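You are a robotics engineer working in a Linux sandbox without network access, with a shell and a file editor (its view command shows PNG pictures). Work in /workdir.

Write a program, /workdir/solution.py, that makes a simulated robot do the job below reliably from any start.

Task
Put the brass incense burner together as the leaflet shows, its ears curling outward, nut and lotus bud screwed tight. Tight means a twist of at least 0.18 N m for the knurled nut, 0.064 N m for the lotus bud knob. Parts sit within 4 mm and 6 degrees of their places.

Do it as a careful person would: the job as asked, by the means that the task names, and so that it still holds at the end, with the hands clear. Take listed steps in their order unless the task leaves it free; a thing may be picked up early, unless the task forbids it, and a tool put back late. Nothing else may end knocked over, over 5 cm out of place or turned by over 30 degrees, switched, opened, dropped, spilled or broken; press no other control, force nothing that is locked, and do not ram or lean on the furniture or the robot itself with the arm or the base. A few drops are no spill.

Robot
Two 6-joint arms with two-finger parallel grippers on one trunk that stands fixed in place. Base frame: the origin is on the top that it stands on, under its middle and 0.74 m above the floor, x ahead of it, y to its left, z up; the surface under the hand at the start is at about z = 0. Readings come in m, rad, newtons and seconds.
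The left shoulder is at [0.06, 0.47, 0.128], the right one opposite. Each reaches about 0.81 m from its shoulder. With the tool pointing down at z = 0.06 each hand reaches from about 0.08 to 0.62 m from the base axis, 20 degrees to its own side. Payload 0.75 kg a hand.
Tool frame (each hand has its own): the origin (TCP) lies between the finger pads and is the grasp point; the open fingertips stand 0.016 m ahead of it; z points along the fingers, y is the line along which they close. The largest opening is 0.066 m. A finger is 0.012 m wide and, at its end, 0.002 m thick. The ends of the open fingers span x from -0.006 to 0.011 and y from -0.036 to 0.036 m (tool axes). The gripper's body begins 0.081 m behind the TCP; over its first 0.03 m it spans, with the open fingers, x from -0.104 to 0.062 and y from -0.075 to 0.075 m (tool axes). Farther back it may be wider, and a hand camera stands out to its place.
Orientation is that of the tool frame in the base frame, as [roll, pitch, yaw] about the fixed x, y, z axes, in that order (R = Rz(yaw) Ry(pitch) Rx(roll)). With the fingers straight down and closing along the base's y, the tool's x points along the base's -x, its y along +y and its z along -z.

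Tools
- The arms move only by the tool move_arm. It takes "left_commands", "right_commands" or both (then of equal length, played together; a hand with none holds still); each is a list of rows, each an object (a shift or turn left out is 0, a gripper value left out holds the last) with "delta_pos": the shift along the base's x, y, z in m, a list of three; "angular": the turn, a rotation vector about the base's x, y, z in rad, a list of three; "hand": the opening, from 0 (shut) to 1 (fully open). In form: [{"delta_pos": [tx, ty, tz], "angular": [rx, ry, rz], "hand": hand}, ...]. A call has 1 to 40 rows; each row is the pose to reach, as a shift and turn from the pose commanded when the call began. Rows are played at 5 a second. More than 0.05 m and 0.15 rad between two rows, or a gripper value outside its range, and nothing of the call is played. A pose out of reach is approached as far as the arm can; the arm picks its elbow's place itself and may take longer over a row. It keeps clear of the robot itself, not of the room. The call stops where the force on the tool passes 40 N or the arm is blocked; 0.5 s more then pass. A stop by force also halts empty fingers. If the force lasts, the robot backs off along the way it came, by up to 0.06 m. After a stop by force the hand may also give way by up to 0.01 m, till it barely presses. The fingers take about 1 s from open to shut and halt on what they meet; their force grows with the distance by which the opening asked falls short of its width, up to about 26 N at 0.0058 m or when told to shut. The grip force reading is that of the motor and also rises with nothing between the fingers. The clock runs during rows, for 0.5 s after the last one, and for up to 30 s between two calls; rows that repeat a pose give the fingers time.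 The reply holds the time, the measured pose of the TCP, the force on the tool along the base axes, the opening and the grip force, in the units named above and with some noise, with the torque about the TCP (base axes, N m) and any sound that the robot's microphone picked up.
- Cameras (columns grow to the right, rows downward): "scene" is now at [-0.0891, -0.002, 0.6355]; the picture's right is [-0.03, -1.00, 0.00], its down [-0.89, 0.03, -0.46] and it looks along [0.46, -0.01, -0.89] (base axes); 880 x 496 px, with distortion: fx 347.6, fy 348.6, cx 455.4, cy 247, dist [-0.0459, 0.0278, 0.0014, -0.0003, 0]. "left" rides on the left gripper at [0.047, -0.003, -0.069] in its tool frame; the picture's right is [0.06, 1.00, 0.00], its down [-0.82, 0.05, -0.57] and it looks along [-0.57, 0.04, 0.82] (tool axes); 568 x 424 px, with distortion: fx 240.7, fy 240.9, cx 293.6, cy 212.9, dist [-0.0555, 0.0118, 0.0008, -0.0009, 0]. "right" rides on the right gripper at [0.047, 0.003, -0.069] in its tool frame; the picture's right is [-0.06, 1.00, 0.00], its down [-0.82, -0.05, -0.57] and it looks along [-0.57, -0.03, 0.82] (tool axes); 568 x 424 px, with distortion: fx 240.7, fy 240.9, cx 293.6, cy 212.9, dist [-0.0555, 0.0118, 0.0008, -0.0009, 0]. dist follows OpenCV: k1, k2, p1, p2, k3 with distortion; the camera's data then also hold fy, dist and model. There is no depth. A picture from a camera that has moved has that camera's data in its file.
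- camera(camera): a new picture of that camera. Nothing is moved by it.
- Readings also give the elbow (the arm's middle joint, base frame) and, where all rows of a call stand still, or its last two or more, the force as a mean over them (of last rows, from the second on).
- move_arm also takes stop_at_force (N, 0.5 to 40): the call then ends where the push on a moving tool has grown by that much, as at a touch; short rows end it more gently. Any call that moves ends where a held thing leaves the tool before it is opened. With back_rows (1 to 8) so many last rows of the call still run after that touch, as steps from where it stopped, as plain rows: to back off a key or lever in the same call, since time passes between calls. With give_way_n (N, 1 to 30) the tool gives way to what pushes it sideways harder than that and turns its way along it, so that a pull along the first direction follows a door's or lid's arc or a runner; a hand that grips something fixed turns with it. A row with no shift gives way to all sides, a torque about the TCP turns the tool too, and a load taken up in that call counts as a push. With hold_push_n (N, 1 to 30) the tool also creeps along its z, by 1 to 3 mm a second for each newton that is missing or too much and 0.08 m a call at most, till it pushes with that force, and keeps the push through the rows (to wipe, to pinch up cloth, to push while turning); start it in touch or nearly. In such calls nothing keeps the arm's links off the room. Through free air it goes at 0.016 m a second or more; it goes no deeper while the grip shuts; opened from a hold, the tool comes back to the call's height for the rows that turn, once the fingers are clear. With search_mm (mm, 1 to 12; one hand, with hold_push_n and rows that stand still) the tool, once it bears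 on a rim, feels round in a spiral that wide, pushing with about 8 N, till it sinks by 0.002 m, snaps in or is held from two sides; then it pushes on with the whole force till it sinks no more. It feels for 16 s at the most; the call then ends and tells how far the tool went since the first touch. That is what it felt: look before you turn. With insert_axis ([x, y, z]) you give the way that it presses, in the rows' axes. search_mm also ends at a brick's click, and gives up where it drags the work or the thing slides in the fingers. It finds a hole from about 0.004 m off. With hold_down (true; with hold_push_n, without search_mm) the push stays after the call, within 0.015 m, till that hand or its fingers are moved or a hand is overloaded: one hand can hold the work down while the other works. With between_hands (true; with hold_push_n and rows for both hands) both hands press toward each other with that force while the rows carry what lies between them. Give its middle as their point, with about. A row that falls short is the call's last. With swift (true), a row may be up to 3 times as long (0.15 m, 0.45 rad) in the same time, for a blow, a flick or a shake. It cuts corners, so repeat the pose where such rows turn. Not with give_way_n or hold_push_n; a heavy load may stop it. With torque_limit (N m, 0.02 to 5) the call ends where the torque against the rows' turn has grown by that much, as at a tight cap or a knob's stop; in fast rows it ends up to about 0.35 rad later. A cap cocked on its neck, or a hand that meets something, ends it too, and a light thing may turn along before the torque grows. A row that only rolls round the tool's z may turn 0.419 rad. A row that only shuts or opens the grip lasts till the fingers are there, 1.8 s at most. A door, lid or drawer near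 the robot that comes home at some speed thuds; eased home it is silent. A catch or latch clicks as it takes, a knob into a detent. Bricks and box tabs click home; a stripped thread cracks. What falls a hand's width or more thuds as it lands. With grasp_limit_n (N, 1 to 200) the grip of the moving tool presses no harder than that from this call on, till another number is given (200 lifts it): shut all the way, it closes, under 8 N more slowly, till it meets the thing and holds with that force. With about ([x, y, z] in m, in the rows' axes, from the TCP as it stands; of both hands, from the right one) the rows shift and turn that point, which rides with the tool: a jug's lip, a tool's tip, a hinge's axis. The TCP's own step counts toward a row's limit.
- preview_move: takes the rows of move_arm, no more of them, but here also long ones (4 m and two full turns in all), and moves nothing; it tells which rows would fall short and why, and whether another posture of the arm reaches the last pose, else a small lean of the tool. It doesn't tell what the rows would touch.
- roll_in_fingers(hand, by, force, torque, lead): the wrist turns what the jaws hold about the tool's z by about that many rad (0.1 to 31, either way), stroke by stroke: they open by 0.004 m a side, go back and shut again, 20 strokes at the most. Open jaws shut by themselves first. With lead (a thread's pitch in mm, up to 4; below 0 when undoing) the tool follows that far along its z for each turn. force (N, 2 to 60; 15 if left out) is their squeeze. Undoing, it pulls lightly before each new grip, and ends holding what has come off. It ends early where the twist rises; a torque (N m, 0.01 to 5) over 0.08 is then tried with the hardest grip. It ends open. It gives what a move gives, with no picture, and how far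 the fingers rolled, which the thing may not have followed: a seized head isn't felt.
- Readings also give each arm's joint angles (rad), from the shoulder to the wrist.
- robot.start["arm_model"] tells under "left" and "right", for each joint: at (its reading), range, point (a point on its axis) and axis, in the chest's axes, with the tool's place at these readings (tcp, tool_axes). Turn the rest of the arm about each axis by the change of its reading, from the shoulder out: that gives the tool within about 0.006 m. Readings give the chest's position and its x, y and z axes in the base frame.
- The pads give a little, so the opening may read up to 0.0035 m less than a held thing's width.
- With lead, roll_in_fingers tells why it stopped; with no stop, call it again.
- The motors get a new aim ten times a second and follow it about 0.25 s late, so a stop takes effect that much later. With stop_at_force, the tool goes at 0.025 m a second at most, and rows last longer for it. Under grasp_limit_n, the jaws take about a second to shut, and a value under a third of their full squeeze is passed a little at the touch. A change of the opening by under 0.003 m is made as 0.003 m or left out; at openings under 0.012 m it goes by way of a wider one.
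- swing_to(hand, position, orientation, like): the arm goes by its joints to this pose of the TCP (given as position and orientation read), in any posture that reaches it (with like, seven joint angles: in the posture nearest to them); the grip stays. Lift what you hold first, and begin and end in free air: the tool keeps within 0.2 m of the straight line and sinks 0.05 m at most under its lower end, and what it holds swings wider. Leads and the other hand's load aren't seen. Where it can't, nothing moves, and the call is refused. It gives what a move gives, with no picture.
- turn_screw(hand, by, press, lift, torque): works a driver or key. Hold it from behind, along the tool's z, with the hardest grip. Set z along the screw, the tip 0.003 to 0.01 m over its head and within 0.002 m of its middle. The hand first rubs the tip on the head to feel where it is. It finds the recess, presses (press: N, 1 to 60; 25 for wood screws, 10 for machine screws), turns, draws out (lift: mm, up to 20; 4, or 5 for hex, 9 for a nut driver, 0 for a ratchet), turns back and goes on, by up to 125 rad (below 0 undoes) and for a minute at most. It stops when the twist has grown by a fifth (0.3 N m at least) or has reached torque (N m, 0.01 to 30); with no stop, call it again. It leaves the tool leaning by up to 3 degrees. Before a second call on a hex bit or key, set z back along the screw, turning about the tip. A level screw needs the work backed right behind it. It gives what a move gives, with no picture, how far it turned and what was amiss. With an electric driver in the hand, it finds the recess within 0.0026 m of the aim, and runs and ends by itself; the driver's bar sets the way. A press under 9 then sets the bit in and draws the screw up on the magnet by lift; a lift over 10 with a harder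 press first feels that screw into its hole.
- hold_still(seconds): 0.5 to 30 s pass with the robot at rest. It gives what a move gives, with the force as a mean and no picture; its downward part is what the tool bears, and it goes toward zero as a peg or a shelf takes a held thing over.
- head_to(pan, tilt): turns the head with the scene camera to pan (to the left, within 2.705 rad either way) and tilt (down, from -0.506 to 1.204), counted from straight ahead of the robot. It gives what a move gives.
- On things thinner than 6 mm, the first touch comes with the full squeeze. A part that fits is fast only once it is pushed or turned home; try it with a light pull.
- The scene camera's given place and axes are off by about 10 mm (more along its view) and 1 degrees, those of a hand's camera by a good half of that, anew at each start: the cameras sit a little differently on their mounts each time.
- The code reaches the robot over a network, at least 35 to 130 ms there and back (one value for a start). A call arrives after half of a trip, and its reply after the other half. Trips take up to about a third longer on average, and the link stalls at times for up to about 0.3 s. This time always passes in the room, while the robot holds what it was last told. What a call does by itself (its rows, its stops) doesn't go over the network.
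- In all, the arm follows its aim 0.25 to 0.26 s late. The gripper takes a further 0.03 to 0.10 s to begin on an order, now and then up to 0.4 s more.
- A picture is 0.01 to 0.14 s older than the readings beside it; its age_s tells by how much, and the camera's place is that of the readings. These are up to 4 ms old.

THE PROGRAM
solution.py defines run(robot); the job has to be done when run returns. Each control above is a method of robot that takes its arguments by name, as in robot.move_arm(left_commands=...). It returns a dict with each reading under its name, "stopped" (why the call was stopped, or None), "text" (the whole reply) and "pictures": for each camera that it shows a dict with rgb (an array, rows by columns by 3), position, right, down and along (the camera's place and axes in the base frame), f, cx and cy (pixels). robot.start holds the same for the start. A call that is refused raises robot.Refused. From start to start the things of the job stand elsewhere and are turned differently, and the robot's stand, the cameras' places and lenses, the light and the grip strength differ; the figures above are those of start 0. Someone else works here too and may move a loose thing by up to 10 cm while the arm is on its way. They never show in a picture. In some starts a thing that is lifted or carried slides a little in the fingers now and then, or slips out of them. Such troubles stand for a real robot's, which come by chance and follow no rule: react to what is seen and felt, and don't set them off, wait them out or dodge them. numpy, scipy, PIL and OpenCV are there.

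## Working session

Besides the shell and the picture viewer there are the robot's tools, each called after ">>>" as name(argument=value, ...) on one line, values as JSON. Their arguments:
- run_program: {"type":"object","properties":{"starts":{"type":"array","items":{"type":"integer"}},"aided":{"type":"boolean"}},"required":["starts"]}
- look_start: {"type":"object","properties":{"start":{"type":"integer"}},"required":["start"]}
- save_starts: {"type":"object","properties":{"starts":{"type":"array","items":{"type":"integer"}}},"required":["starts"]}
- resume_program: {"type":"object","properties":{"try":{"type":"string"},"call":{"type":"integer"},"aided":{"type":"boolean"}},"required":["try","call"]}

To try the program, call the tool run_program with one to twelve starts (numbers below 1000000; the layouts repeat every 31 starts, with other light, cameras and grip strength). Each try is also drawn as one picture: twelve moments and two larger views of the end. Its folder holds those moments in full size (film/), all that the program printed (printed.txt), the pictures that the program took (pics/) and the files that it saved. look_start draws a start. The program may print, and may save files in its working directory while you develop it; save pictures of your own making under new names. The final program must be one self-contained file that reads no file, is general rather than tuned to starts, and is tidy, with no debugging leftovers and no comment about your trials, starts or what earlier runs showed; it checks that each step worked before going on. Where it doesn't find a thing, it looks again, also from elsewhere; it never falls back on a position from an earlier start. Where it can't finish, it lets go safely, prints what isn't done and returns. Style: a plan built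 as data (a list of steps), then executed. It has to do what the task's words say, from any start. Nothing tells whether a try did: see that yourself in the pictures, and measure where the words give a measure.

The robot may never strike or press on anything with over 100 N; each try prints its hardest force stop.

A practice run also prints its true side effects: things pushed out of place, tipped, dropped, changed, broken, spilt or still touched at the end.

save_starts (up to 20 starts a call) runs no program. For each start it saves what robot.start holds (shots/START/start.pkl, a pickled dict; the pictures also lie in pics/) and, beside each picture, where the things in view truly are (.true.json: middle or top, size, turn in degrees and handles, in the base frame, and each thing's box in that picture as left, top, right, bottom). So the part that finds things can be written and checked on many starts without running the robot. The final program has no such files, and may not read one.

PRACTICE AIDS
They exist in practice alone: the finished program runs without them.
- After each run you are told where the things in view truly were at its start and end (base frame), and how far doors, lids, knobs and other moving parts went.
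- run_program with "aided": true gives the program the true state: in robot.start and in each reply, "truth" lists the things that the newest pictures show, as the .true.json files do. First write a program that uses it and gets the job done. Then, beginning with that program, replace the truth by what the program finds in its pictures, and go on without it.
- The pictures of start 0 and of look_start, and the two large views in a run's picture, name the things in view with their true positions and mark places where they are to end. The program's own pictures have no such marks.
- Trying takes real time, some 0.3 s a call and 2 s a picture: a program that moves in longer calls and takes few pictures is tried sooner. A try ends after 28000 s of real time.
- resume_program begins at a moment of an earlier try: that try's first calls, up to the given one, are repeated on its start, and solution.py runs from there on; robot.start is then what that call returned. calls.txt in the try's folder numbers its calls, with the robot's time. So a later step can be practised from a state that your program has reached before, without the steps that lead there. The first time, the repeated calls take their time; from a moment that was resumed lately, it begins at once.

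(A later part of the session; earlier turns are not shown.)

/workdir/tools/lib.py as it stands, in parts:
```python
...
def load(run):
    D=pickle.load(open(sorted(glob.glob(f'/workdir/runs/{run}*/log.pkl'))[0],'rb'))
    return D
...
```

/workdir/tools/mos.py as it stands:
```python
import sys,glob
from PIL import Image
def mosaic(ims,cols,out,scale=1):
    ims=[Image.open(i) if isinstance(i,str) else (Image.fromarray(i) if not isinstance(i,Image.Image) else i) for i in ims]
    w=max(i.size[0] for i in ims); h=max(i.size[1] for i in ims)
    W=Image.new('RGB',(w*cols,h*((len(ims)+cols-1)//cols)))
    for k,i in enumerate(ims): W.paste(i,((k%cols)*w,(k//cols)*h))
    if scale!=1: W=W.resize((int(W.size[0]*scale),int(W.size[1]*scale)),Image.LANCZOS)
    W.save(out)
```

```bash
cd /workdir; head -c 29000 src/k_work.py
```

```text
# ---------------------------------------------------------------- doing the work

PECKS = [np.zeros(3)] * 2 + [about(2, 2.4 * k) @ [0.75 * MM * np.sqrt(k), 0, 0] for k in range(1, 16)]
THREAD_PITCH = 1.2 * MM
SCREW_OPENING = 0.038
GIRTH = (0.1, 0.165)


@dataclass
class Step:
    """A part goes on a support: where, how deep it slides in (mm), with what play, and what shows the place.
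    A threaded part also has the length of its thread (mm), the twist that makes it tight, and the push (N)
    that keeps its support from turning along. A flat part, which its own hand sees edge on, is watched by the other."""
    part: str
    support: str = ""
    seats: tuple = ()
    depth: float = 0.0
    play: float = 0.0
    marks: tuple = ()
    thread: float = 0.0
    torque: float = 0.0
    push: int = 0
    watched: bool = False

    @property
    def lift(self):
        return (self.depth + 25) * MM


class Work(World):
    """The skills: choosing the site, taking, setting down, fitting and screwing."""

    def begin(self, _):
        for arm in self.arms:
            arm.restate()
            self.calibrate(arm)
            self.park(arm)
            self.calibrate(arm)
        self.missing = [self.things[name] for name in LARGE_TO_SMALL]
        self.find()
        for arm in self.arms:
            self.take_bearings(arm)

    def take_bearings(self, arm):
        """Learns an arm's errors from a look at the larger things that stand on its side of the table."""
        large = [self.things[name] for name in LARGE_TO_SMALL[:-2]]
        ahead = np.array([0.25, arm.shoulder[1] / 4, 0])
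        large.sort(key=lambda thing: np.linalg.norm(thing.middle - ahead))
        self.go_to_see((ahead + large[0].middle + large[1].middle) / 3 * [1, 1, 0] + 0.1 * UP, [arm])
        self.look(arm, *large[:4])

    # ------------------------------------------------------------ where to build

    def ear_costs(self, bowls):
        """For each pose of the bowl, how hard it is to bring the ears from their stand to both sockets."""
        ear = self.things["first ear"]
        planner = Planner(self.arms, ear, self.obstacles(ear)[0], [])
        costs = planner.direct_costs((bowls[:, None] @ np.array(IN_BOWL)).reshape(-1, 4, 4), 0.045)
        return np.minimum(costs, 15).reshape(-1, 2).sum(1)

    def sites(self):
        """Poses that the foot can be slid to, the present one first, and how hard the work would be at each."""
        foot, bud = self.things["foot"], self.things["bud"]
        loose, here = self.obstacles(foot)[0], foot.frame[:3, 3]
        rays = here + about(2, np.arange(24) * np.pi / 12)[:, None, :, 0] * np.arange(0.02, 0.31, 0.02)[:, None]
        room = np.minimum(np.minimum.accumulate(room_at(rays.reshape(-1, 3), loose).reshape(24, -1), 1), self.inset(rays)) - 0.06
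        spots = np.r_[here[None], rays[room > 0.012]]
        bowls = pose(spots + ON_ROD)[:, None] @ pose(rotation=about(2, np.arange(6) * np.pi / 6))
        costs = self.ear_costs(bowls.reshape(-1, 4, 4)).reshape(len(spots), -1).min(1)
        tops = Planner(self.arms, bud, loose, []).options(pose(spots + 0.18 * UP), 0.03, upright=True)
        costs += 4 * np.minimum(cheapest(tops.state, tops.cost, len(spots)), 10)
        costs += 100 * np.maximum(0.13 - room_at(spots, [column for column in loose if column[3] > 0.2]), 0)
        for name in ("lid", "cup", "neck", "stand"):
            costs += 60 * np.maximum(0.16 - np.linalg.norm((spots - self.things[name].middle)[:, :2], axis=1), 0)
        costs[1:] += tight_cost(room[room > 0.012]) + HOP_COST + 10 * np.linalg.norm(spots[1:] - here, axis=1)
        return pose(spots, foot.frame[:3, :3]), costs

    def set_out(self, _):
        """Slides the foot, which is too heavy to lift, to where the hands can do all the work."""
        foot = self.things["foot"]
        for _ in range(5):
            sites, costs = self.sites()
            planner, better = self.planner(foot), np.argsort(costs)[:min((costs < costs[0]).sum(), 20)]
            moves = [(planner.slide(sites[k]), costs[k]) for k in better]
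            move, cost = min(moves, key=lambda pair: pair[0].cost + pair[1], default=(None, np.inf))
            if move is None or move.cost + cost > costs[0]:
                return
            if any(arm.load for arm in self.arms):
                self.empty_hands()
            else:
                self.slide(foot, move)

    def slide(self, thing, move):
        arm, shift = move.arm, (move.end - move.start)[:3, 3]
        self.close_on(thing, move)
        start = arm.frame
        try:
            arm.line(shifted(start, shift), 0.008, free=False)
        finally:
            thing.lay(shifted(thing.frame, (arm.frame - start)[:3, 3] * [1, 1, 0]), 3, 10)
        arm.ease()
        arm.open_to(move.grip.opening)
        arm.line(shifted(arm.frame, 0.06 * UP), 0.01, free=False)
        self.see(arm, thing)

    def waiting_places(self, thing):
        """Where a small part may wait: standing if it can, and near the arm that will screw it on."""
        frames, costs = self.planner(thing).rests()
        shoulder = min((arm.shoulder for arm in self.arms), key=lambda at: np.linalg.norm(at - self.things["foot"].middle))
        reach = np.linalg.norm((frames[:, :3, 3] - shoulder)[:, :2], axis=1)
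        return frames, costs + 2 * HOP_COST * (frames[:, 2, 2] < 0.9) + 1.5 * HOP_COST * ramp(reach, 0.48, 0.54)

    def is_hemmed_in(self, thing):
        """Whether the burner, once it has its ears, will keep the hands from a loose part."""
        x, y, _ = self.things["foot"].middle
        if thing in self.look_alikes:
            return np.linalg.norm(thing.middle[:2] - (x, y)) < ELBOW_ROOM - 0.02
        now, later = (Planner(self.arms, thing, ROBOT_COLUMNS, burner).starts().cost.min(initial=99) for burner in ([], [(x, y, *GIRTH)]))
        return later > now + 12

    def clear_away(self, step):
        """A part that lies close to the foot is moved off while the hand can still get at it."""
        thing = self.things[step.part]
        if thing.grip or self.is_hemmed_in(thing):
            self.carry(thing, lambda: self.waiting_places(thing), lambda move: self.set_down(thing, move.end))

    # ------------------------------------------------------------ taking and setting down

    def carry(self, thing, goals, finish, **manner):
        """Brings a thing to one of the goals, by way of the table where it has to change grips."""
        for _ in range(5):
            if not thing.grip:
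                self.empty_hands()
                self.take_stock()
                if not thing.inspected:
                    self.inspect(thing)
                self.free(thing)
                self.take(thing, self.planner(thing).choose(*goals(), **manner))
            move = self.planner(thing).choose(*goals(), **manner)
            self.take_turn(move.arm)
            if move.final:
                return finish(move)
            self.set_down(thing, move.end)
        raise Trouble(f"the {thing.name} does not get to its place")

    def free(self, thing):
        """Draws a part away from whatever keeps the hands from gripping it properly."""
        planner = self.planner(thing)
        cost = planner.starts().cost.min(initial=np.inf)
        if thing.parent is None and cost > 20 and (move := planner.drag()).cost < cost:
            self.slide(thing, move)
            self.inspect(thing)

    def reach_for(self, arm, thing, held, opening, marks):
        """Brings the open hand down round a thing by sight. The marks are what has to stay in view."""
        self.take_turn(arm)
        hovers = [backed_off(thing.frame @ held, distance) for distance in (0.06, 0.05, BACK_OFF)]
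        self.travel(arm, next((tool for tool in hovers if within_limits(arm.backward(tool))), hovers[-1]), opening)
        self.see(arm, *marks)
        for distance in (0.035, 0.018):
            arm.settle(backed_off(thing.frame @ held, distance), 2.5 * MM)
            self.see(arm, marks[-1], least=FAINT_FIT)
        arm.settle(thing.frame @ held, 1.5 * MM, 0.008)
        self.look(arm, marks[-1])
        if gap(arm.frame, thing.frame @ held)[0] > 2 * MM:
            arm.settle(thing.frame @ held, 1.5 * MM, 0.008)

    def close_on(self, thing, move):
        """Grips a thing where it is. Returns the tool's pose in the thing's frame."""
        arm, grip = move.arm, move.grip
        held = inverse(thing.frame) @ move.start @ grip.frame
        thing.failed.append((arm, thing.frame @ held))
        self.reach_for(arm, thing, held, grip.opening, [thing.parent, thing] if thing.parent else [thing])
        arm.open_to(0, grasp_limit_n=200)
        if grip.width and not max(grip.width - 0.005, 0.3 * grip.width) < arm.width < grip.width + 0.004:
            arm.open_to(grip.opening)
            raise self.lose(thing)
        return held

    def take(self, thing, move):
        arm, holder = move.arm, thing.parent
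        held = self.close_on(thing, move)
        thing.hollows = [(holder, thing.local)] if holder else []
        self.attach(arm, thing, move.grip, held)
        if holder is self.things["stand"]:
            self.draw_out(arm, thing, holder)
        else:
            arm.line(shifted(arm.frame, 0.035 * UP), 0.008, free=False)
        arm.unsettle(0.5)
        self.check_load(arm)

    def draw_out(self, arm, ear, stand):
        """Leans an ear inward while lifting it: leaning outward it wedges in the light stand and takes that along."""
        start, tenon, axis = arm.frame, place(ear.frame, 10 * MM * UP), ear.frame[:3, 1]
        for lean in (0.05, 0.09, 0.13, 0.16):
            tool = turned(start, -lean * axis, tenon)
            arm.line(tool, 0.008, free=False)
            arm.line(shifted(tool, 0.033 * UP), 0.004, free=False)
            view = arm.view()
            stays, rides = (Fit(view, stand.shape, frame, spread(4, 3), ear.solid).run(4).quality
                            for frame in (stand.frame, arm.frame @ inverse(tool) @ stand.frame))
            if rides < max(stays, GOOD_FIT):
                return
        arm.line(start, 0.008, free=False)
        self.let_go(arm)
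        ear.put(stand, inverse(stand.frame) @ ear.frame, ear.freedom)
        raise Trouble(f"the {ear.name} sticks in its stand")

    def attach(self, arm, thing, grip, held):
        """The closing fingers centre the thing and square it up; along the pads it stays as it was."""
        nominal, actual = inverse(held), inverse(arm.frame) @ thing.frame
        local = turned(nominal, turn_vector(actual[:3, :3] @ nominal[:3, :3].T) * [0, 1, 0], np.zeros(3))
        local = shifted(local, (place(actual, held[:3, 3]) - place(local, held[:3, 3])) * [1, 0, 1])
        thing.put(arm, local, spread([1.2, 0.4, 1.2], [1.5, 2, 1.5]))
        thing.grip, arm.load = Grip(inverse(local), arm.width, grip.opening, 0), thing

    def has_slipped_out(self, arm):
        return arm.width < arm.load.grip.width - max(0.25 * arm.load.grip.width, 1.5 * MM)

    def check_load(self, arm, *marks):
        """Makes sure that the thing is still in the hand, and sees how it sits there. Returns the marks seen."""
        thing = arm.load
        if self.has_slipped_out(arm):
            raise Trouble(f"the {thing.name} has slipped out")
        seen = self.look(arm, thing, *marks)
        return [mark for mark in marks if mark in seen]

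    def detach(self, arm):
        thing, frame = arm.load, arm.load.frame
        thing.grip = arm.load = None
        thing.lay(frame, 3, 5)
        return thing

    def lower(self, arm, aim, height, lowest, firm=(0, 0)):
        """Lowers the load stride by stride till it is borne or has reached the lowest height; between the two
        firm heights it is pushed on through some friction. Returns the height reached."""
        level = top = height
        while height > lowest + 0.1 * MM:
            before, sliding = level, firm[0] < level < firm[1]
            height = max(height - (0.007 if sliding else 0.0035), lowest)
            arm.line(shifted(aim, height * UP), 0.003, free=False)
            level = (arm.frame - aim)[2, 3]
            lag, push = (0.011, 26) if firm[0] < level < firm[1] else (0.003, 16)
            if min(level, top - MM) > height + lag or arm.reply[arm.side + "_wrist_force"][2] > push and before - level < 0.002:
                break
        return level

    def let_go(self, arm):
        opening = arm.load.grip.opening
        arm.ease()
        arm.open_to(min(arm.width + 0.008, opening))
        arm.open_to(opening)
        self.detach(arm)

    def withdraw(self, arm):
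        arm.line(backed_off(arm.frame), 0.01, free=False)
        arm.unsettle(0.7)

    def set_down(self, thing, frame):
        arm = thing.parent
        self.travel(arm, shifted(frame, 0.035 * UP) @ inverse(thing.local))
        self.check_load(arm)
        aim = frame @ inverse(thing.local)
        arm.settle(shifted(aim, 0.012 * UP), 3 * MM)
        self.lower(arm, aim, 0.012, -0.016)
        self.let_go(arm)
        thing.lay(shifted(frame, (thing.frame - frame)[:3, 3] * [1, 1, 0]), 3, 4)
        self.withdraw(arm)
        thing.failed.clear()
        if all(abs(frame[2, 2] - rest[2, 2]) > 0.01 for rest in thing.kind.rests):
            raise self.lose(thing)
        self.see(arm, thing)

    def empty_hands(self):
        """Lays down what is held: in a way that it can rest in or, where the grip allows none, as it hangs."""
        for thing in [arm.load for arm in self.arms if arm.load]:
            planner = self.planner(thing)
            move = planner.choose(*planner.rests(grounded(thing.shape, thing.frame[:3, :3])))
            self.take_turn(move.arm)
            self.set_down(thing, move.end)

    # ------------------------------------------------------------ fitting a part

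    def seats(self, step):
        """The poses that the part may end in, and what speaks against each."""
        support, part = self.things[step.support], self.things[step.part]
        frames = support.frame @ np.array(step.seats)
        if step.part == "bowl":
            return frames, self.ear_costs(frames)
        if part.kind is KINDS["ear"]:
            taken = [min(np.linalg.norm(other.frame[:3, 3] - frame[:3, 3]) for other in self.known() if other is not part) < 0.01
                     for frame in frames]
            near = np.linalg.norm(frames[:, :3, 3] - self.things["stand"].middle, axis=1)
            return frames, np.where(taken, np.inf, 50 * (near.max() - near))
        return frames, np.zeros(len(frames))

    def put_on(self, step):
        thing = self.things[step.part]
        if not thing.seated:
            self.carry(thing, lambda: self.seats(step), lambda move: self.fit_in(step, move),
                       lift=step.lift, on_burner=True, upright=bool(step.thread))

    def put_on_bare_foot(self, step):
        """The foot can be slid only while it is bare, so this is the last time to see to its place."""
        if not self.things[step.part].seated:
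            self.set_out(step)
        self.put_on(step)

    def put_in_socket(self, step):
        if not self.things[step.part].seated:
            self.find_sockets()
        self.put_on(step)

    def vantage(self, arm, hover, marks, swing=False):
        """A pose beside the hovering one from which the load hides the marks least, and the way back is free.
        Where no such pose is in reach, the wrist also swings the load out of the line of sight."""
        offsets = [0 * UP] + [about(2, angle) @ [radius, 0, rise] for radius in (0.03, 0.06, 0.09)
                              for rise in (0, 0.015, 0.03) for angle in np.arange(8) * np.pi / 4]
        offsets, rolls = map(np.array, zip(*product(offsets, (0, 0.8, -0.8, 1.4, -1.4) if swing else [0])))
        tools = np.array([pose(hover[:3, 3] + offsets * [share, share, 1], about(2, share * rolls) @ hover[:3, :3])
                          for share in (1, 0.67, 0.33, 0)])
        loose, burner = self.obstacles()
        postures = arm.backward(tools)
        room = np.minimum(arm_clearance(arm, postures, arm.width, loose + burner),
                          clearance(place(tools @ arm.load.local, arm.load.shape.corners), loose + burner))
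        shown = np.array([self.shows(arm, tool, marks) for tool in tools[0]])
        best = np.argmin(0.3 * (posture_cost(postures) + tight_cost(room + 0.005)).max(0)
                         - 6 * np.sqrt(shown / (shown.max() + 1)) + 20 * np.linalg.norm(offsets, axis=1) + 0.8 * abs(rolls))
        return tools[0, best] if swing or shown[best] > 80 else self.vantage(arm, hover, marks, swing=True)

    def feel_tip(self, arm, support, aim):
        """Rests a threaded part's rim on the tip of its screw: that tells how deep in the hand it sits."""
        thing, beside = arm.load, shifted(aim, 6.5 * MM * aim[:3, 1])
        arm.settle(shifted(beside, 0.008 * UP), 1.5 * MM)
        height = self.lower(arm, beside, 0.008, -0.012)
        if abs(height) < 0.007:
            self.belief.loosen(thing.slot, spread([0.5, 0, 1.5], 0))
            slope = thing.slope(thing.frame[:3, 3]) - support.slope(thing.frame[:3, 3])
            self.belief.update(slope[2:3], np.array([-height]), np.eye(1) * (0.4 * MM) ** 2)
        arm.line(shifted(arm.frame, 0.008 * UP), 0.004, free=False)

    def fit_in(self, step, move):
        thing, support, arm = self.things[step.part], self.things[step.support], move.arm
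        marks, depth = [self.things[name] for name in step.marks], step.depth * MM
        seat = inverse(support.frame) @ move.end
        home = (step.thread + min(0.6 * (step.depth - step.thread), 5)) * MM

        def aim(height=0.0):
            return shifted(support.frame @ seat, height * UP) @ inverse(thing.local)

        def check():
            """Looks at part and place. Tells whether the part was seen."""
            if not watcher or self.has_slipped_out(arm):
                self.check_load(arm, *marks)
                return True
            self.belief.loosen(thing.slot, spread([1.5, 0, 1.5], [0, 2.5, 0]))
            self.look(arm, *marks)
            return thing in self.look(watcher, *marks, thing, stuff="brass")

        def is_home():
            if watcher:
                check()
            return not watcher or gap(thing.frame, support.frame @ seat)[0] < home + MM

        self.travel(arm, self.vantage(arm, aim(step.lift), marks))
        thing.hollows = [(support, shifted(seat, step.thread * MM * UP))]
        if not self.check_load(arm, *marks):
            raise self.lose(support.root)
        over = aim(depth + 0.015)
        arm.line(shifted(over, max((arm.frame - over)[2, 3], 0) * UP))
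        arm.settle(over, 2 * MM)
        watcher = step.watched and self.post_watcher(arm, shifted(support.frame @ seat, depth * UP))
        sightings = [check()]
        if step.thread:
            self.feel_tip(arm, support, aim(depth))
        for offset in PECKS:
            posture = arm.backward(aim())
            if not within_limits(posture) or arm_clearance(arm, posture, arm.width, *self.obstacles()) < 0:
                raise Trouble(f"the {thing.name} has swung round in the fingers")
            arm.settle(shifted(aim(depth + 0.005), offset), 0.7 * MM)
            sightings.append(check())
            if not any(sightings[-2:]):
                raise Trouble(f"the {thing.name} does not sit in the hand as it should")
            target = shifted(aim(), offset)
            if gap(arm.frame, shifted(target, (depth + 0.005) * UP))[0] > 1.5 * MM:
                arm.settle(shifted(target, (depth + 0.005) * UP), 0.7 * MM)
            height = self.lower(arm, target, depth + 0.005, (step.thread - 8) * MM, (home, depth - 0.004))
            if height < (step.thread - 5.5) * MM:
                raise self.lose(support.root)
            if height < home and is_home():
                break
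            arm.line(shifted(arm.frame, (depth + 0.005 - height) * UP), 0.005, free=False)
        else:
            raise Trouble(f"the {thing.name} does not go in")
        if step.thread:
            self.detach(arm)
            thing.put(support, shifted(seat, step.thread * MM * UP), spread([0.2, 0.2, 1], [0.3, 0.3, 0]))
            thing.seated = True
            self.stroke(arm, step, self.sweep(arm)[1], 3)
            return
        self.let_go(arm)
        thing.put(support, seat, spread([step.play, step.play, 0.3], [0.4, 0.4, 3]))
        thing.seated = True
        self.withdraw(arm)
        seen = self.look(watcher or arm, *marks, thing, stuff="brass" if watcher else "parts")
        self.take_turn(arm)
        if thing not in seen:
            raise self.lose(thing)

    # ------------------------------------------------------------ screwing

    def sweep(self, arm):
        """The wrist angles between which the hand can turn freely where it is."""
        angles = np.arange(-2.7, 2.71, 0.15)
        postures = arm.posture + np.outer(angles - arm.posture[5], np.eye(6)[5])
        blocked = angles[arm_clearance(arm, postures, SCREW_OPENING, *self.obstacles()) < 0.008]
        return (max(blocked[blocked < arm.posture[5] - 0.15] + 0.15, default=-2.7),
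                min(blocked[blocked > arm.posture[5] + 0.15] - 0.15, default=2.7))

    def stroke(self, arm, step, to, push, row=0.4, limit=None):
        """Presses on a gripped part, turns it along its thread and lets go. Tells whether it met the torque limit."""
        thing, start, width = self.things[step.part], arm.reading[5], arm.width
        pressing = {"hold_push_n": push} if push else {}
        if push:
            arm.send([arm.command] * (2 + push), **pressing)
        arm.twist(to, row, torque_limit=limit or 0.04 + 0.4 * step.torque, **pressing)
        met = "torque" in (arm.reply["stopped"] or "") and abs(arm.width - width) < 1.8 * MM
        thing.local = shifted(thing.local, -THREAD_PITCH * UP * (arm.reading[5] - start) / (2 * np.pi))
        arm.restate()
        arm.open_to(SCREW_OPENING)
        return met

    def regrip(self, arm, step, angle, squeeze):
        """Turns the open hand back, looks, and takes the part again. Returns how far it still stands out."""
        thing, marks = self.things[step.part], [self.things[name] for name in step.marks]
        arm.twist(angle)
        self.belief.loosen(thing.root.slot, spread([1, 1, 0], [0, 0, 5]))
        self.belief.loosen(thing.slot, spread([0, 0, 0.7], 0))
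        self.look(arm, *marks, thing)
        tool = thing.parent.frame @ pose(thing.local[:3, 3]) @ thing.kind.grips[0].frame
        tool = tool @ pose(rotation=about(2, heading(inverse(tool) @ arm.frame)))
        if np.linalg.norm((arm.frame - tool)[:3, 3] * [1, 1, 0.4]) > 1.2 * MM:
            arm.settle(tool, 1.2 * MM)
            arm.ease()
        arm.open_to(0, grasp_limit_n=squeeze)
        if abs(arm.width - thing.kind.grips[0].width) > 0.005:
            thing.seated = False
            raise self.lose(thing)
        return (thing.local - step.seats[0])[2, 3]

    def hand_on(self, step):
        """The arm whose open hand is round a threaded part; one is brought there if need be."""
        thing = self.things[step.part]
        for arm in self.arms:
            if np.linalg.norm(arm.frame[:3, 3] - thing.middle) < 0.025:
                return arm
        planner = self.planner(thing)
        ways = planner.options(thing.frame[None], on_burner=True, upright=True)
        if not len(ways.cost):
            raise Trouble(f"no hand gets at the {thing.name}")
        arm, grip = planner.holds[ways.hold[ways.cost.argmin()]]
        held = inverse(thing.frame) @ ways.frame[ways.cost.argmin()] @ grip.frame
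        self.reach_for(arm, thing, held, SCREW_OPENING, [self.things[step.marks[0]]])
        return arm

    def screw(self, step):
        """Puts a part on its thread, runs it down with long strokes and tightens it."""
        self.put_on(step)
        arm = self.hand_on(step)
        low, high = self.sweep(arm)
        push, squeeze = (3, 200) if step.push > 3 else (0, 16)
        spare = 2
        for _ in range(24):
            gap_left = self.regrip(arm, step, low, squeeze)
            met = self.stroke(arm, step, high, push)
            spare -= gap_left < 0.7 * MM
            if met and gap_left < 2.5 * MM or spare < 0:
                if self.tighten(arm, step, max(low, min(high - 0.9, -0.5))):
                    return self.withdraw(arm)
                spare = 1
        raise Trouble(f"the {step.part} does not get tight")

    def tighten(self, arm, step, angle):
        """Twists with the hardest grip, pressing so that what lies below holds still, till the twist is met twice."""
        met = 0
        for share in (1, 1, 0.85, 0.7, 0.7):
            self.regrip(arm, step, angle, 200)
            met += self.stroke(arm, step, angle + 0.8, step.push, 0.025, share * (1.5 * step.torque + 0.05))
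            if met == 2:
                return True
        return False

    # ------------------------------------------------------------ when something goes wrong

    def back_out(self):
        """Frees both hands, upward, and notes what they have lost."""
        for arm in self.arms:
            arm.ease()
            if arm.load and self.has_slipped_out(arm):
                thing = self.detach(arm)
                thing.local = shifted(thing.local, -thing.solid.corners[:, 2].min() * UP)
                self.lose(thing)
            if not arm.load:
                arm.open_to(max(arm.width, SCREW_OPENING))
            if not self.is_parked(arm):
                rises = [shifted(arm.frame, rise * UP) for rise in (0.07, 0.05, 0.03, 0)]
                arm.line(next((tool for tool in rises if within_limits(arm.backward(tool))), arm.frame), 0.01, free=False)
            arm.restate()

    def perform(self, action, step):
        """Does one step, and after a mishap gets its bearings and tries again."""
        trouble, searches = None, 0
        for attempt in range(10):
            try:
                if trouble:
                    self.back_out()
                    searches += 1
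                    self.find()
                    searches = 0
                if attempt % 3 == 2:
                    self.empty_hands()
                return action(self, step)
            except (Trouble, self.robot.Refused) as reason:
                trouble = reason
            if searches == 2:
                break
        raise Trouble(str(trouble))

    def finish(self, _):
        """Puts down whatever is still held, and takes both hands away."""
        self.back_out()
        self.empty_hands()
        for arm in self.arms:
            self.park(arm)
```

```bash
cd /workdir; tail -c +29001 src/k_work.py; cat src/l_main.py; cat tools/ed.py; cat tools/mk.sh; cat tools/ev.sh; cat /tmp/t3.py
```

```text
# ---------------------------------------------------------------- the plan

def above(height, yaws=(0,)):
    return [pose(height * MM * UP, about(2, yaw)) for yaw in yaws]


ON_ROD = 60 * MM * UP
IN_BOWL = [side @ pose([SOCKET_RADIUS * MM, 0, 19 * MM]) for side in (np.eye(4), HALF_TURN)]
PLAN = [
    (Work.begin, Step("parts")),
    (Work.set_out, Step("foot")),
    (Work.put_on_bare_foot, Step("stem", "foot", above(24), 56, 1.5, ("foot",))),
    *[(Work.clear_away, Step(part)) for part in ("nut", "bud", "cup", "lid", "neck")],
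    (Work.put_on, Step("bowl", "foot", above(60, np.arange(12) * np.pi / 12), 20, 0.4, ("foot", "stem"))),
    (Work.screw, Step("nut", "foot", above(63.5), 16.5, 0.3, ("bowl",), thread=8.5, torque=0.18, push=3)),
    (Work.put_in_socket, Step("first ear", "bowl", IN_BOWL, 20.6, 0.5, ("bowl",), watched=True)),
    (Work.put_in_socket, Step("second ear", "bowl", IN_BOWL, 20.6, 0.5, ("bowl",), watched=True)),
    (Work.put_on, Step("neck", "bowl", above(49.6), 6.4, 1.2, ("bowl",))),
    (Work.put_on, Step("cup", "neck", above(6), 22, 1.0, ("neck",))),
    (Work.put_on, Step("lid", "neck", above(10.5), 31.5, 1.2, ("neck", "cup"))),
    (Work.screw, Step("bud", "lid", above(61.6), 11.4, 0.3, ("lid",), thread=7, torque=0.064, push=9)),
]
MAY_BE_LEFT_OUT = (Work.set_out, Work.clear_away)


def run(robot):
    work = Work(robot)
    for done, (action, step) in enumerate(PLAN):
        try:
            work.perform(action, step)
        except Trouble as reason:
            if action not in MAY_BE_LEFT_OUT:
                left = [step.part for _, step in PLAN[done:] if step.support]
                print(f"Stopped: {reason}. Not done: {', '.join(left)}.")
                break
    else:
        print("The burner is put together, with nut and bud tight.")
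    try:
        work.missing.clear()
        work.perform(Work.finish, None)
    except Trouble as reason:
        print(f"The hands are not clear: {reason}.")
def sub(f,a,b):
    f='/workdir/'+f; s=open(f).read(); assert s.count(a)==1,(f,a,s.count(a)); open(f,'w').write(s.replace(a,b))
def cut(f,a,b,new):
    f='/workdir/'+f; s=open(f).read(); assert s.count(a)==1,(f,a,s.count(a)); i=s.index(a); j=s.index(b,i+1) if b else len(s); open(f,'w').write(s[:i]+new+s[j:])
A,B,C,V,S,F,G,H,P,J,K,L=['src/'+n+'.py' for n in 'a_head b_shapes c_parts d_vision e_survey f_belief g_arm h_grips i_plan j_world k_work l_main'.split()]; DEV='tools/devrig.py'
#!/bin/sh
cd /workdir; cat src/[a-y]_*.py tools/devrig.py $1 > solution.py; python -m py_compile solution.py
#!/bin/sh
for d in /workdir/runs/$1*; do echo "=== $d"; grep -E "TROUBLE|DROP|HOLLOW.*True|UNSEEN|LOSE|JUMP|!!|CRASH|GIVEN|ALL DONE" $d/printed.txt | grep -v "torque grew" | sed 's/(the readings are.*one//; s/; the commanded pose is now the measured one//; s/  */ /g' | cut -c1-150 | head -${2:-14}; done
def run(robot):
    steps(rig(robot))
```

```bash
cd /workdir; ls runs | tail -30; for d in runs/032_start147 runs/033_start147; do echo == $d; ls $d; head -12 $d/calls.txt | cut -c1-260; head -8 $d/printed.txt | cut -c1-220; done; cat tools/devrig.py
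```

```text
031_start116
031_start117
031_start118
031_start119
031_start120
031_start137
032_start140
032_start141
032_start142
032_start143
032_start144
032_start145
032_start146
032_start147
032_start148
032_start149
032_start150
032_start151
033_start143
033_start147
033_start148
033_start151
033_start152
033_start153
033_start154
033_start156
033_start160
033_start165
033_start167
033_start171
== runs/032_start147
calls.txt
film
film.png
pics
printed.txt
solution.py
1 0.8 s swing_to
2 0.8 s camera
3 3.7 s move_arm
4 3.7 s camera
5 4.8 s swing_to
6 4.9 s camera
7 6.1 s move_arm
8 7.1 s move_arm
9 7.9 s swing_to
10 8.9 s move_arm
11 9.8 s move_arm
12 10.8 s move_arm
Stopped: no way to bring the bud to its place. Not done: bud.
== runs/033_start147
calls.txt
film
film.png
log.pkl
pics
printed.txt
solution.py
1 0.8 s swing_to
2 0.8 s camera
3 3.7 s move_arm
4 3.8 s camera
5 4.8 s swing_to
6 4.8 s camera
7 6.1 s move_arm
8 7.1 s move_arm
9 7.9 s swing_to
10 8.8 s move_arm
11 9.8 s move_arm
12 10.8 s move_arm
[0 0s] == mark begin parts
[2 1s] mount left True [10.  -2.  -5.8]
[4 4s] mount left True [10.  -2.  -5.8]
[6 5s] mount right True [-7.2 -1.5 11.7]
[6 5s] TROUBLE the right arm finds no way there ['steps', 'perform', 'begin', 'park', 'travel', 'route']
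[6 5s] BACK OUT
[11 10s] TROUBLE the right arm does not reach there ['run', 'steps', 'perform', 'back_out', 'line']
[11 10s] BACK OUT

# ---- dev only
import pickle as _pk, time as _time, traceback as _tb, copy as _cp
np.set_printoptions(precision=1, suppress=True, linewidth=220)
class Recorder:
    def __init__(s, robot):
        s._r = robot; s.start = robot.start; s.Refused = robot.Refused; s.log = [('start', None, robot.start)]; s.truth = {}; s.notes = []; s.states = {}; s.t = 0; s.held = set()
        s._note(robot.start)
    def _note(s, r):
        s.t = r.get('t', s.t); ears = []
        for o in r.get('truth', []):
            n = o['name'].split()[-1].replace('knob', 'bud')
            if n == 'ear': ears.append(o)
            else:
                old = s.truth.get(n); s.truth[n] = o
                if old and n not in s.held and np.linalg.norm(np.subtract(old['centre'], o['centre'])) > .012: say('JUMP', n, old['centre'], o['centre'], 'tilt', o['tilt'])
        if ears: s.truth['ears'] = ears
    def __getattr__(s, name):
        f = getattr(s._r, name)
        def call(**k):
            r = f(**k); s._note(r)
            q = dict(r)
            if q.get('pictures'): q['pictures'] = {c: dict(p, rgb=None, png=cv2.imencode('.jpg', p['rgb'][..., ::-1], [cv2.IMWRITE_JPEG_QUALITY, 97, cv2.IMWRITE_JPEG_SAMPLING_FACTOR, cv2.IMWRITE_JPEG_SAMPLING_FACTOR_444])[1]) for c, p in q['pictures'].items()}
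            s.log.append((name, k, q))
            odd = [l for l in r['text'].split('\n') if ':' not in l or l.split(':')[0].strip() in ('heard', 'stopped', 'note')]
            if name != 'camera' and (r.get('stopped') or odd): say('!!', name, r.get('stopped'), odd)
            return r
        return call
    def save(s): _pk.dump(dict(log=s.log, notes=s.notes, states=s.states), open('log.pkl', 'wb')); print('\n' * 3 + ' ' * 2000)
REC = None
def say(*a): print('[%d %.0fs]' % (len(REC.log) - 1, REC.t), *a)
def true_of(th):
    if 'ear' in th.name: return min(REC.truth.get('ears', []), key=lambda o: np.linalg.norm(o['centre'] - th.middle), default=None)
    return REC.truth.get(th.name)
def true_err(th):
    o = true_of(th)
    return '' if o is None else 'err %s tilt %d' % ((th.middle - o['centre']) * 1e3, o['tilt'])
def dump(w):
    ref = lambda p: None if p is None else getattr(p, 'name', None) or p.side
    return _cp.deepcopy(dict(P=w.belief.covariance, leaflet=w.leaflet, table=w.table, scene=w.scene_mount, head=w.head, alikes=[t.name for t in w.look_alikes],
        things={n: (ref(t.parent), t.local, t.inspected, t.grip and vars(t.grip), t.seated) for n, t in w.things.items()},
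        arms=[({k: v for k, v in vars(a).items() if isinstance(v, (np.ndarray, float))}, a.camera.local) for a in w.arms]))
def restore(robot, S):
    w = Work(robot); w.belief.covariance, w.leaflet, w.scene_mount, w.head = S['P'], S['leaflet'], S['scene'], S['head']
    w.table = S.get('table', np.array([[1., 0, -.5]]))
    by = {**w.things, **{a.side: a for a in w.arms}, None: None}
    for n, (p, l, i, g, *z) in S['things'].items():
        w.things[n].seated = bool(z and z[0])
        t = w.things[n]; t.parent, t.local, t.inspected, t.grip = by[p], l, i, g and Grip(**g)
        if g: t.parent.load = t
    for a, (d, c) in zip(w.arms, S['arms']): vars(a).update(d); a.camera.local = c
    return w
def mark(w, tag): REC.states[tag] = (len(REC.log) - 1, dump(w)); say('== mark', tag)
def _wrap(cls, name, before=None, after=None):
    f = getattr(cls, name)
    def g(self, *a, **k):
        if before: before(self, *a, **k)
        r = f(self, *a, **k)
        if after: after(r, self, *a, **k)
        return r
    setattr(cls, name, g)
def _fit(fit, w, arm, view, th, **k):
    d, N = w.evidence(th, fit); s = w.belief.surprise(w.sight_line(arm, th), d, N)
    REC.notes.append(dict(call=len(REC.log) - 1, name=th.name, cam=view.frame, tool=arm.frame, width=arm.width, expected=fit.expected, frame=fit.frame, q=fit.quality, n=fit.count, s=s, prior=np.linalg.inv(fit.belief),
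                          hands=[(a.width, a.frame) for a in w.arms], held=bool(th.grip), world={t.name: t.frame for t in w.known()}, grips=[t.name for t in w.known() if t.grip], noise=N, d=d))
    dd = fit.departure(fit.frame)
    say('   fit %s %s q %.2f n %d s %.0f' % (arm.side[0], th.name, fit.quality, fit.count, s), dd[:3] * 1e3, np.degrees(dd[3:]))
def _look(seen, w, arm, *things, **k):
    if REC.truth and things: say('      ', ' | '.join('%s %s' % (t.name, true_err(t)) for t in things))
def trace():
    _wrap(World, 'fit', after=_fit); _wrap(World, 'look', after=_look)
    _wrap(Work, 'take', before=lambda w, th, m: say('TAKE', th.name, m.arm.side, 'pitch %.0f' % np.degrees(np.arcsin(-(m.start @ m.grip.frame)[2, 0])), 'cost %.1f' % m.cost, 'final' if m.final else 'relay'))
    _wrap(Work, 'attach', before=lambda w, arm, th, g, h: say('  gripped width %.1f' % (arm.width * 1e3), 'off', (inverse(arm.frame) @ th.frame @ h)[:3, 3] * 1e3))
    _wrap(Work, 'attach', after=lambda r, w, a, th, *x: setattr(REC, 'held', {th.name}))
    _wrap(Work, 'slide', before=lambda w, th, m: say('SLIDE', m.arm.side, m.start[:2, 3] * 1e3, m.end[:2, 3] * 1e3, 'pitch %.0f' % np.degrees(np.arcsin(-(m.start @ m.grip.frame)[2, 0])), 'cost %.1f' % m.cost), after=lambda r, w, th, m: say('slid', th.middle * 1e3, true_err(th)))
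    _wrap(World, 'post_watcher', after=lambda r, w, a, f: say('WATCHER', r and (inverse(f) @ r.camera.frame)[:3, 3] * 1e3))
    _wrap(Work, 'set_down', before=lambda w, th, f, *a: say('SET DOWN', th.name, f[:3, 3] * 1e3))
    _wrap(Work, 'fit_in', before=lambda w, st, m: say('FIT IN', st.part))
    _wrap(Work, 'lower', after=lambda r, w, arm, aim, h, lo, *a, **k: say('  lower from %.1f to %.1f: at %.1f' % (h * 1e3, lo * 1e3, r * 1e3), 'side', (arm.frame - aim)[:2, 3] * 1e3, 'F', np.array(arm.reply[arm.side + '_wrist_force'])))
    _wrap(Work, 'feel_tip', after=lambda r, w, a, s, aim: say('  felt', true_err(a.load), '|', true_err(s)))
    _wrap(World, 'inspect', after=lambda r, w, th: say('inspected', th.name, true_err(th), 'yaw %.0f' % np.degrees(heading(th.frame @ pose(rotation=about(2, np.pi / 2))) - np.pi / 2), (true_of(th) or {}).get('yaw')))
    _wrap(World, 'pick_out', after=lambda r, w, sv, t: say('found', r, t.name, r and true_err(t)))
    _wrap(World, 'find_sockets', before=lambda w: say('SOCKETS from %.1f' % np.degrees(heading(w.things['bowl'].frame))), after=lambda r, w: say('SOCKETS to %.1f' % np.degrees(heading(w.things['bowl'].frame)), REC.truth.get('bowl', {}).get('yaw')))
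    _wrap(World, 'look_in_hollows', after=lambda r, w, t: say('HOLLOW', t.name, r))
    _wrap(World, 'lose', before=lambda w, t: say('LOSE', t.name, _tb.extract_stack()[-3].name))
    _wrap(Work, 'back_out', before=lambda w: say('BACK OUT'))
    _wrap(Trouble, '__init__', before=lambda e, *a: say('TROUBLE', *a, [f.name for f in _tb.extract_stack()[-8:-2] if f.name != 'g']))
    _wrap(Work, 'fit_in', before=lambda w, st, m: mark(w, 'in ' + st.part))
    _wrap(Work, 'tighten', before=lambda w, a, st, *x: mark(w, 'tighten ' + st.part))
    _wrap(World, 'calibrate', after=lambda r, w, a: say('mount', a.side, r, (a.camera.local - a.mount)[:3, 3] * 1e3))
    _wrap(Arm, 'twist', after=lambda r, a, to, *x, **k: say('  twist', k, r, 'roll %.3f cmd %.3f' % (a.reading[5], a.backward(a.command)[5]), 'z %.1f' % (a.frame[2, 3] * 1e3), 'F', np.array(a.reply[a.side + '_wrist_force']), 'Tz %.2f' % (a.read_tool[:3, 2] @ a.reply[a.side + '_wrist_torque']), 'w %.1f' % (a.width * 1e3)))
    _wrap(Work, 'regrip', after=lambda r, w, a, st, *x: say('  regrip', 'h %.1f' % (w.things[st.part].local[2, 3] * 1e3), 'in hand', (inverse(a.frame) @ w.things[st.part].frame)[:3, 3] * 1e3, 'w %.1f' % (a.width * 1e3), {n: (REC.truth[n]['centre'][2], REC.truth[n]['yaw']) for n in (st.part, *st.marks, 'foot') if n in REC.truth}))
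def rig(robot, resume=None):
    global REC
    REC = Recorder(robot); trace()
    if resume:
        import glob
        D = _pk.load(open(sorted(glob.glob('/workdir/runs/%s*/log.pkl' % resume[0]))[0], 'rb'))
        REC.start = dict(D['log'][0][2], **{k: v for k, v in robot.start.items() if k != 'pictures'}); REC.log[0] = ('start', None, REC.start)
        return restore(REC, D['states'][resume[1]][1])
    return Work(REC)
def steps(w, first=0, last=99):
    try:
        for act, step in PLAN[first:last]:
            mark(w, act.__name__ + ' ' + step.part)
            try: w.perform(getattr(Work, act.__name__), step)
            except Trouble:
                if act.__name__ not in ('set_out', 'clear_away'): raise
        say('ALL DONE')
    except Trouble: say('GIVEN UP')
    except Exception: say('CRASH', _tb.format_exc()[-900:])
    REC.save()
    try: w.missing.clear(); w.perform(Work.finish, None); REC.camera(camera='scene')
    except Exception: say('FINISH FAILED', _tb.format_exc()[-600:])
    REC.save()
```

```bash
cd /workdir; cat tools/lib.py | head -70; python - <<'E'
import pickle,glob,numpy as np
for d in sorted(glob.glob('shots/*'),key=lambda s:int(s.split('/')[1])):
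    s=pickle.load(open(d+'/start.pkl','rb'))
    print(d, np.round(s['left_joint angles'],2)[[1,3,5]], np.round(s['right_joint angles'],2)[[1,3,5]])
E
```

```text
import glob,pickle,sys,json,time
sys.path.insert(0,'/workdir/tools')
for f in sorted(glob.glob('/workdir/src/[a-y]_*.py')): exec(compile(open(f).read(),f,'exec'))
from mos import mosaic
from scipy.spatial.transform import Rotation as Rot
np.set_printoptions(precision=2,suppress=True,linewidth=200)
def tcp_of(r,h): return pose(r[h+'_position'],Rot.from_euler('xyz',r[h+'_orientation']).as_matrix())
def true_pose(o):
    n=o['name'].split()[-1]; c=np.array(o['centre']); H=o['size'][2]; R=about(2,np.radians(o['yaw']))
    if o['tilt']>80 and n in('nut','knob'): R=R@about(1,-np.pi/2)
    return pose(c-R[:,2]*H/2,R)
def draw(v,uvs,zoom=3,pad=14,box=None,text=None,flip=True,gamma=.8):
    A=np.concatenate(uvs)
    x0,y0=np.clip(A.min(0)-pad,0,v.size-20).astype(int); x1,y1=np.clip(A.max(0)+pad,[x0+20,y0+20],v.size).astype(int)
    if box: x0,y0,x1,y1=box
    if zoom>20: zoom=zoom/max(x1-x0,y1-y0)
    im=cv2.resize((255*(v.rgb[y0:y1,x0:x1]/255.)**gamma).astype(np.uint8),None,fx=zoom,fy=zoom,interpolation=cv2.INTER_CUBIC)
    for uv,col in zip(uvs,[(0,255,255),(255,0,255),(255,255,255),(255,0,0),(0,0,255)]*9):
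        for u in uv:
            if abs(u).max()<3000: cv2.circle(im,tuple((((u-[x0,y0]+.5)*zoom-.5)*16).round().astype(int).tolist()),16,col,-1,cv2.LINE_AA,4)
    if flip: im=im[::-1,::-1].copy()
    if text: cv2.putText(im,text,(2,12),0,.42,(255,255,255))
    return im
def dots(f):
    X,T,o=f.edges(f.frame); uv=f.view.pixels(place(f.frame,X)); k=f.view.is_open(uv)>0
    return [uv[o&k],uv[~o&k]] if k.any() else [uv]
def finger_hulls(w):
    P=np.array([(8.7,-.3,16.5),(-.8,-.85,15.2),(-17,3.55,-30),(17,18,-25),(22,28,-50),(-25,6,-55),(-25,30,-55)])*MM+[0,w/2,0]
    return [P*[1,s,1] for s in(1,-1)]
def load(run):
    D=pickle.load(open(sorted(glob.glob(f'/workdir/runs/{run}*/log.pkl'))[0],'rb'))
    return D
def pic_of(r,c=None):
    p=r['pictures'][c or list(r['pictures'])[0]]
    return p if p.get('rgb') is not None else dict(p,rgb=cv2.imdecode(p['png'],1)[...,::-1].copy())
def scatter(x,y,c=None,title='',size=(250,230)):
    im=np.full((size[1],size[0],3),255,np.uint8); x,y=np.asarray(x,float),np.asarray(y,float)
    c=np.zeros(len(x)) if c is None else np.asarray(c,float); col=cv2.applyColorMap((255*(c-c.min())/(np.ptp(c)+1e-9)).astype(np.uint8),cv2.COLORMAP_JET)[:,0]
    f=lambda v,V,n:int(8+(n-30)*(v-V.min())/(np.ptp(V)+1e-9))
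    cv2.line(im,(f(0,x,size[0]),0),(f(0,x,size[0]),999),(200,200,200)); cv2.line(im,(0,size[1]-f(0,y,size[1])),(999,size[1]-f(0,y,size[1])),(200,200,200))
    for a,b,k in zip(x,y,col): cv2.circle(im,(f(a,x,size[0]),size[1]-f(b,y,size[1])),2,k.tolist(),-1)
    cv2.putText(im,'%s x%.3g:%.3g y%.3g:%.3g'%(title,x.min(),x.max(),y.min(),y.max()),(1,10),0,.36,(0,0,0)); cv2.rectangle(im,(0,0),(size[0]-1,size[1]-1),0)
    return im
def state_of(run,tag):
    D=load(run); g=dict(globals()); exec(open('/workdir/tools/devrig.py').read(),g)
    class R: start=D['log'][0][2]
    return g['restore'](R,D['states'][tag][1]),D
shots/0 [0.41 0.99 1.76] [0.14 1.38 1.63]
shots/1 [0.12 1.42 1.62] [0.4  1.02 1.74]
shots/2 [-0.21  1.4   1.96] [-0.07  1.73  1.49]
shots/3 [0.14 1.39 1.63] [0.23 1.27 1.66]
shots/4 [0.03 1.38 1.74] [0.77 0.26 2.13]
shots/5 [0.53 0.79 1.83] [0.08 1.39 1.69]
shots/6 [0.49 0.85 1.81] [0.09 1.25 1.81]
shots/7 [0.14 1.38 1.63] [0.17 1.22 1.76]
shots/8 [0.65 0.58 1.92] [-0.09  1.41  1.83]
shots/9 [0.14 1.38 1.63] [0.28 1.18 1.69]
shots/10 [0.02 1.33 1.8 ] [0.45 0.93 1.78]
shots/11 [0.21 1.16 1.78] [0.48 0.89 1.79]
shots/12 [-0.08  1.58  1.65] [0.36 1.07 1.73]
shots/13 [0.03 1.3  1.82] [0.52 0.81 1.82]
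shots/14 [0.03 1.43 1.7 ] [0.44 0.94 1.78]
shots/15 [-0.3   1.77  1.68] [-0.07  1.73  1.49]
shots/16 [-0.06  1.47  1.74] [-0.06  1.48  1.73]
shots/17 [0.11 1.42 1.62] [0.46 0.91 1.78]
shots/18 [-0.4   1.69  1.86] [-0.07  1.73  1.49]
shots/19 [-0.08  1.55  1.68] [0.5  0.77 1.89]
shots/20 [0.11 1.42 1.62] [0.34 1.09 1.72]
shots/21 [0.03 1.44 1.69] [0.56 0.6  1.99]
shots/22 [0.39 1.02 1.74] [0.06 1.34 1.75]
shots/23 [0.03 1.25 1.88] [0.64 0.61 1.91]
shots/24 [-0.16  1.39  1.92] [-0.07  1.73  1.49]
shots/25 [0.12 1.4  1.63] [0.21 1.28 1.66]
shots/26 [-0.12  1.37  1.9 ] [0.65 0.58 1.92]
shots/27 [0.52 0.82 1.82] [0.1  1.43 1.62]
shots/28 [0.27 1.21 1.68] [0.33 1.12 1.71]
shots/29 [-0.04  1.6   1.59] [0.41 0.99 1.76]
shots/30 [0.3  1.16 1.7 ] [-0.07  1.66  1.56]
```

```bash
cd /workdir; sed -n 1,30p runs/032_start147/calls.txt | tr '\n' ';'; echo; python - <<'E'
import sys; sys.path.insert(0,'tools')
from lib import *
D=load('033_start147')
for i,(n,k,r) in enumerate(D['log'][:16]):
    if 'right_joint angles' in r: print(i,n,np.round(r['right_joint angles'],2),np.round(r['right_position'],3),r['right_wrist_force'],r.get('stopped'))
E
grep -n "GIVEN\|CRASH" -A14 runs/033_start152/printed.txt | head -40; head -30 runs/033_start152/printed.txt | cut -c1-200
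```

```text
1 0.8 s swing_to;2 0.8 s camera;3 3.7 s move_arm;4 3.7 s camera;5 4.8 s swing_to;6 4.9 s camera;7 6.1 s move_arm;8 7.1 s move_arm;9 7.9 s swing_to;10 8.9 s move_arm;11 9.8 s move_arm;12 10.8 s move_arm;13 11.8 s move_arm;14 12.6 s swing_to;15 13.7 s move_arm;16 14.7 s move_arm;17 15.7 s move_arm;18 16.6 s move_arm;19 17.4 s swing_to;20 18.4 s move_arm;21 19.4 s move_arm;22 20.3 s move_arm;23 21.3 s move_arm;24 22.1 s swing_to;25 23.1 s move_arm;26 24.1 s move_arm;27 25.0 s move_arm;28 25.8 s swing_to;29 26.6 s swing_to;30 26.7 s camera;
0 start [0.98 0.85 0.   0.22 0.   2.1  0.98] [ 0.35 -0.04  0.22] [0.4, 0.1, 0.8] None
1 swing_to [ 0.98  0.87  0.    0.2  -0.    2.1   0.98] [ 0.35 -0.04  0.22] [1.0, 1.4, 0.1] None
3 move_arm [ 0.98  0.87  0.    0.21 -0.    2.1   0.98] [ 0.35 -0.04  0.22] [0.7, 1.3, -0.6] None
5 swing_to [ 0.98  0.87  0.    0.2  -0.    2.1   0.98] [ 0.35 -0.04  0.22] [0.6, 1.6, -1.0] None
7 move_arm [ 0.98  0.87  0.    0.2  -0.    2.1   0.98] [ 0.35 -0.04  0.22] [0.5, 1.8, -0.5] None
8 move_arm [ 0.98  0.87  0.    0.2  -0.    2.1   0.98] [ 0.35 -0.04  0.22] [0.8, 0.9, -0.5] None
9 swing_to [ 0.98  0.87  0.    0.2  -0.    2.1   0.98] [ 0.35 -0.04  0.22] [0.5, 0.6, -1.0] None
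10 move_arm [ 0.98  0.86  0.    0.21 -0.    2.1   0.98] [ 0.35 -0.04  0.22] [0.6, -0.2, 0.1] None
11 move_arm [ 0.98  0.86  0.    0.21 -0.    2.1   0.98] [ 0.35 -0.04  0.22] [1.6, -0.4, -0.5] None
12 move_arm [ 0.98  0.86  0.    0.21 -0.    2.1   0.98] [ 0.35 -0.04  0.22] [-0.3, 0.6, -0.3] None
13 move_arm [ 0.98  0.86  0.    0.21 -0.    2.1   0.98] [ 0.35 -0.04  0.22] [0.8, 0.6, -0.5] None
14 swing_to [ 0.98  0.86  0.    0.21 -0.    2.1   0.98] [ 0.35 -0.04  0.22] [1.3, 0.1, -0.2] None
15 move_arm [ 0.98  0.86  0.    0.22 -0.    2.09  0.98] [ 0.35 -0.04  0.22] [-0.4, -0.7, -1.6] None
18:[11 15s] CRASH y", line 2320, in g
19-    r = f(self, *a, **k)
20-  File "solution.py", line 1475, in look
21-    fit = self.fit(arm, view, thing)
22-  File "solution.py", line 2320, in g
23-    r = f(self, *a, **k)
24-  File "solution.py", line 1436, in fit
25-    fit = Fit(view, thing.shape, thing.frame, covariance, others).run()
26-  File "solution.py", line 571, in run
27-    self.settle(frame, self.edges(frame), (10, 7, 5, 4, 3, 2, 2))
28-                       ~~~~~~~~~~^^^^^^^
29-  File "solution.py", line 493, in edges
30-    edges = self.shape.edges(eye, step, self.others and self.others.at(back))
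31-  File "solution.py", line 217, in edges
32-    p, t = solid.edges(place(inverse(own), eye), step)
[0 0s] == mark begin parts
[2 1s] mount left True [ 7.4 -0.4 -7.7]
[4 4s] mount left True [ 7.2 -0.5 -7.8]
[6 5s] mount right True [-7.9 -2.  12.7]
[8 9s] mount right True [-7.9 -2.  12.7]
[9 9s] found True foot err [ 0.3 -0.3  0. ] tilt 0
[9 9s] found True bowl err [1.2 0.7 0. ] tilt 0
[9 9s] found True stand err [-0.6 -3.   0.1] tilt 0
[9 9s] found True neck err [0.1 1.3 0. ] tilt 0
[9 9s] found True lid err [-2.1  0.2 -0.5] tilt 0
[9 9s] found True cup err [1.4 0.2 0. ] tilt 0
[9 9s] found True stem err [-0.8  2.2  0. ] tilt 0
[9 9s] found True nut err [-0.6 -0.1  0.3] tilt 90
[9 9s] found True bud err [ 0.3 -0.6  0.3] tilt 90
[11 15s]    fit l bowl q 0.62 n 215 s 3 [ 2.6 -4.7 -6.3] [-1.  -1.   0.4]
[11 15s]    fit l foot q 0.67 n 236 s 6 [11.2  1.8 -3.6] [ 1.2 -0.8  0.8]
[11 15s]    fit l lid q 0.54 n 119 s 9 [1.1 9.4 4.4] [1.  1.7 5.5]
[11 15s] CRASH y", line 2320, in g
    r = f(self, *a, **k)
  File "solution.py", line 1475, in look
    fit = self.fit(arm, view, thing)
  File "solution.py", line 2320, in g
    r = f(self, *a, **k)
  File "solution.py", line 1436, in fit
    fit = Fit(view, thing.shape, thing.frame, covariance, others).run()
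  File "solution.py", line 571, in run
    self.settle(frame, self.edges(frame), (10, 7, 5, 4, 3, 2, 2))
                       ~~~~~~~~~~^^^^^^^
  File "solution.py", line 493, in edges
    edges = self.shape.edges(eye, step, self.others and self.others.at(back))
```

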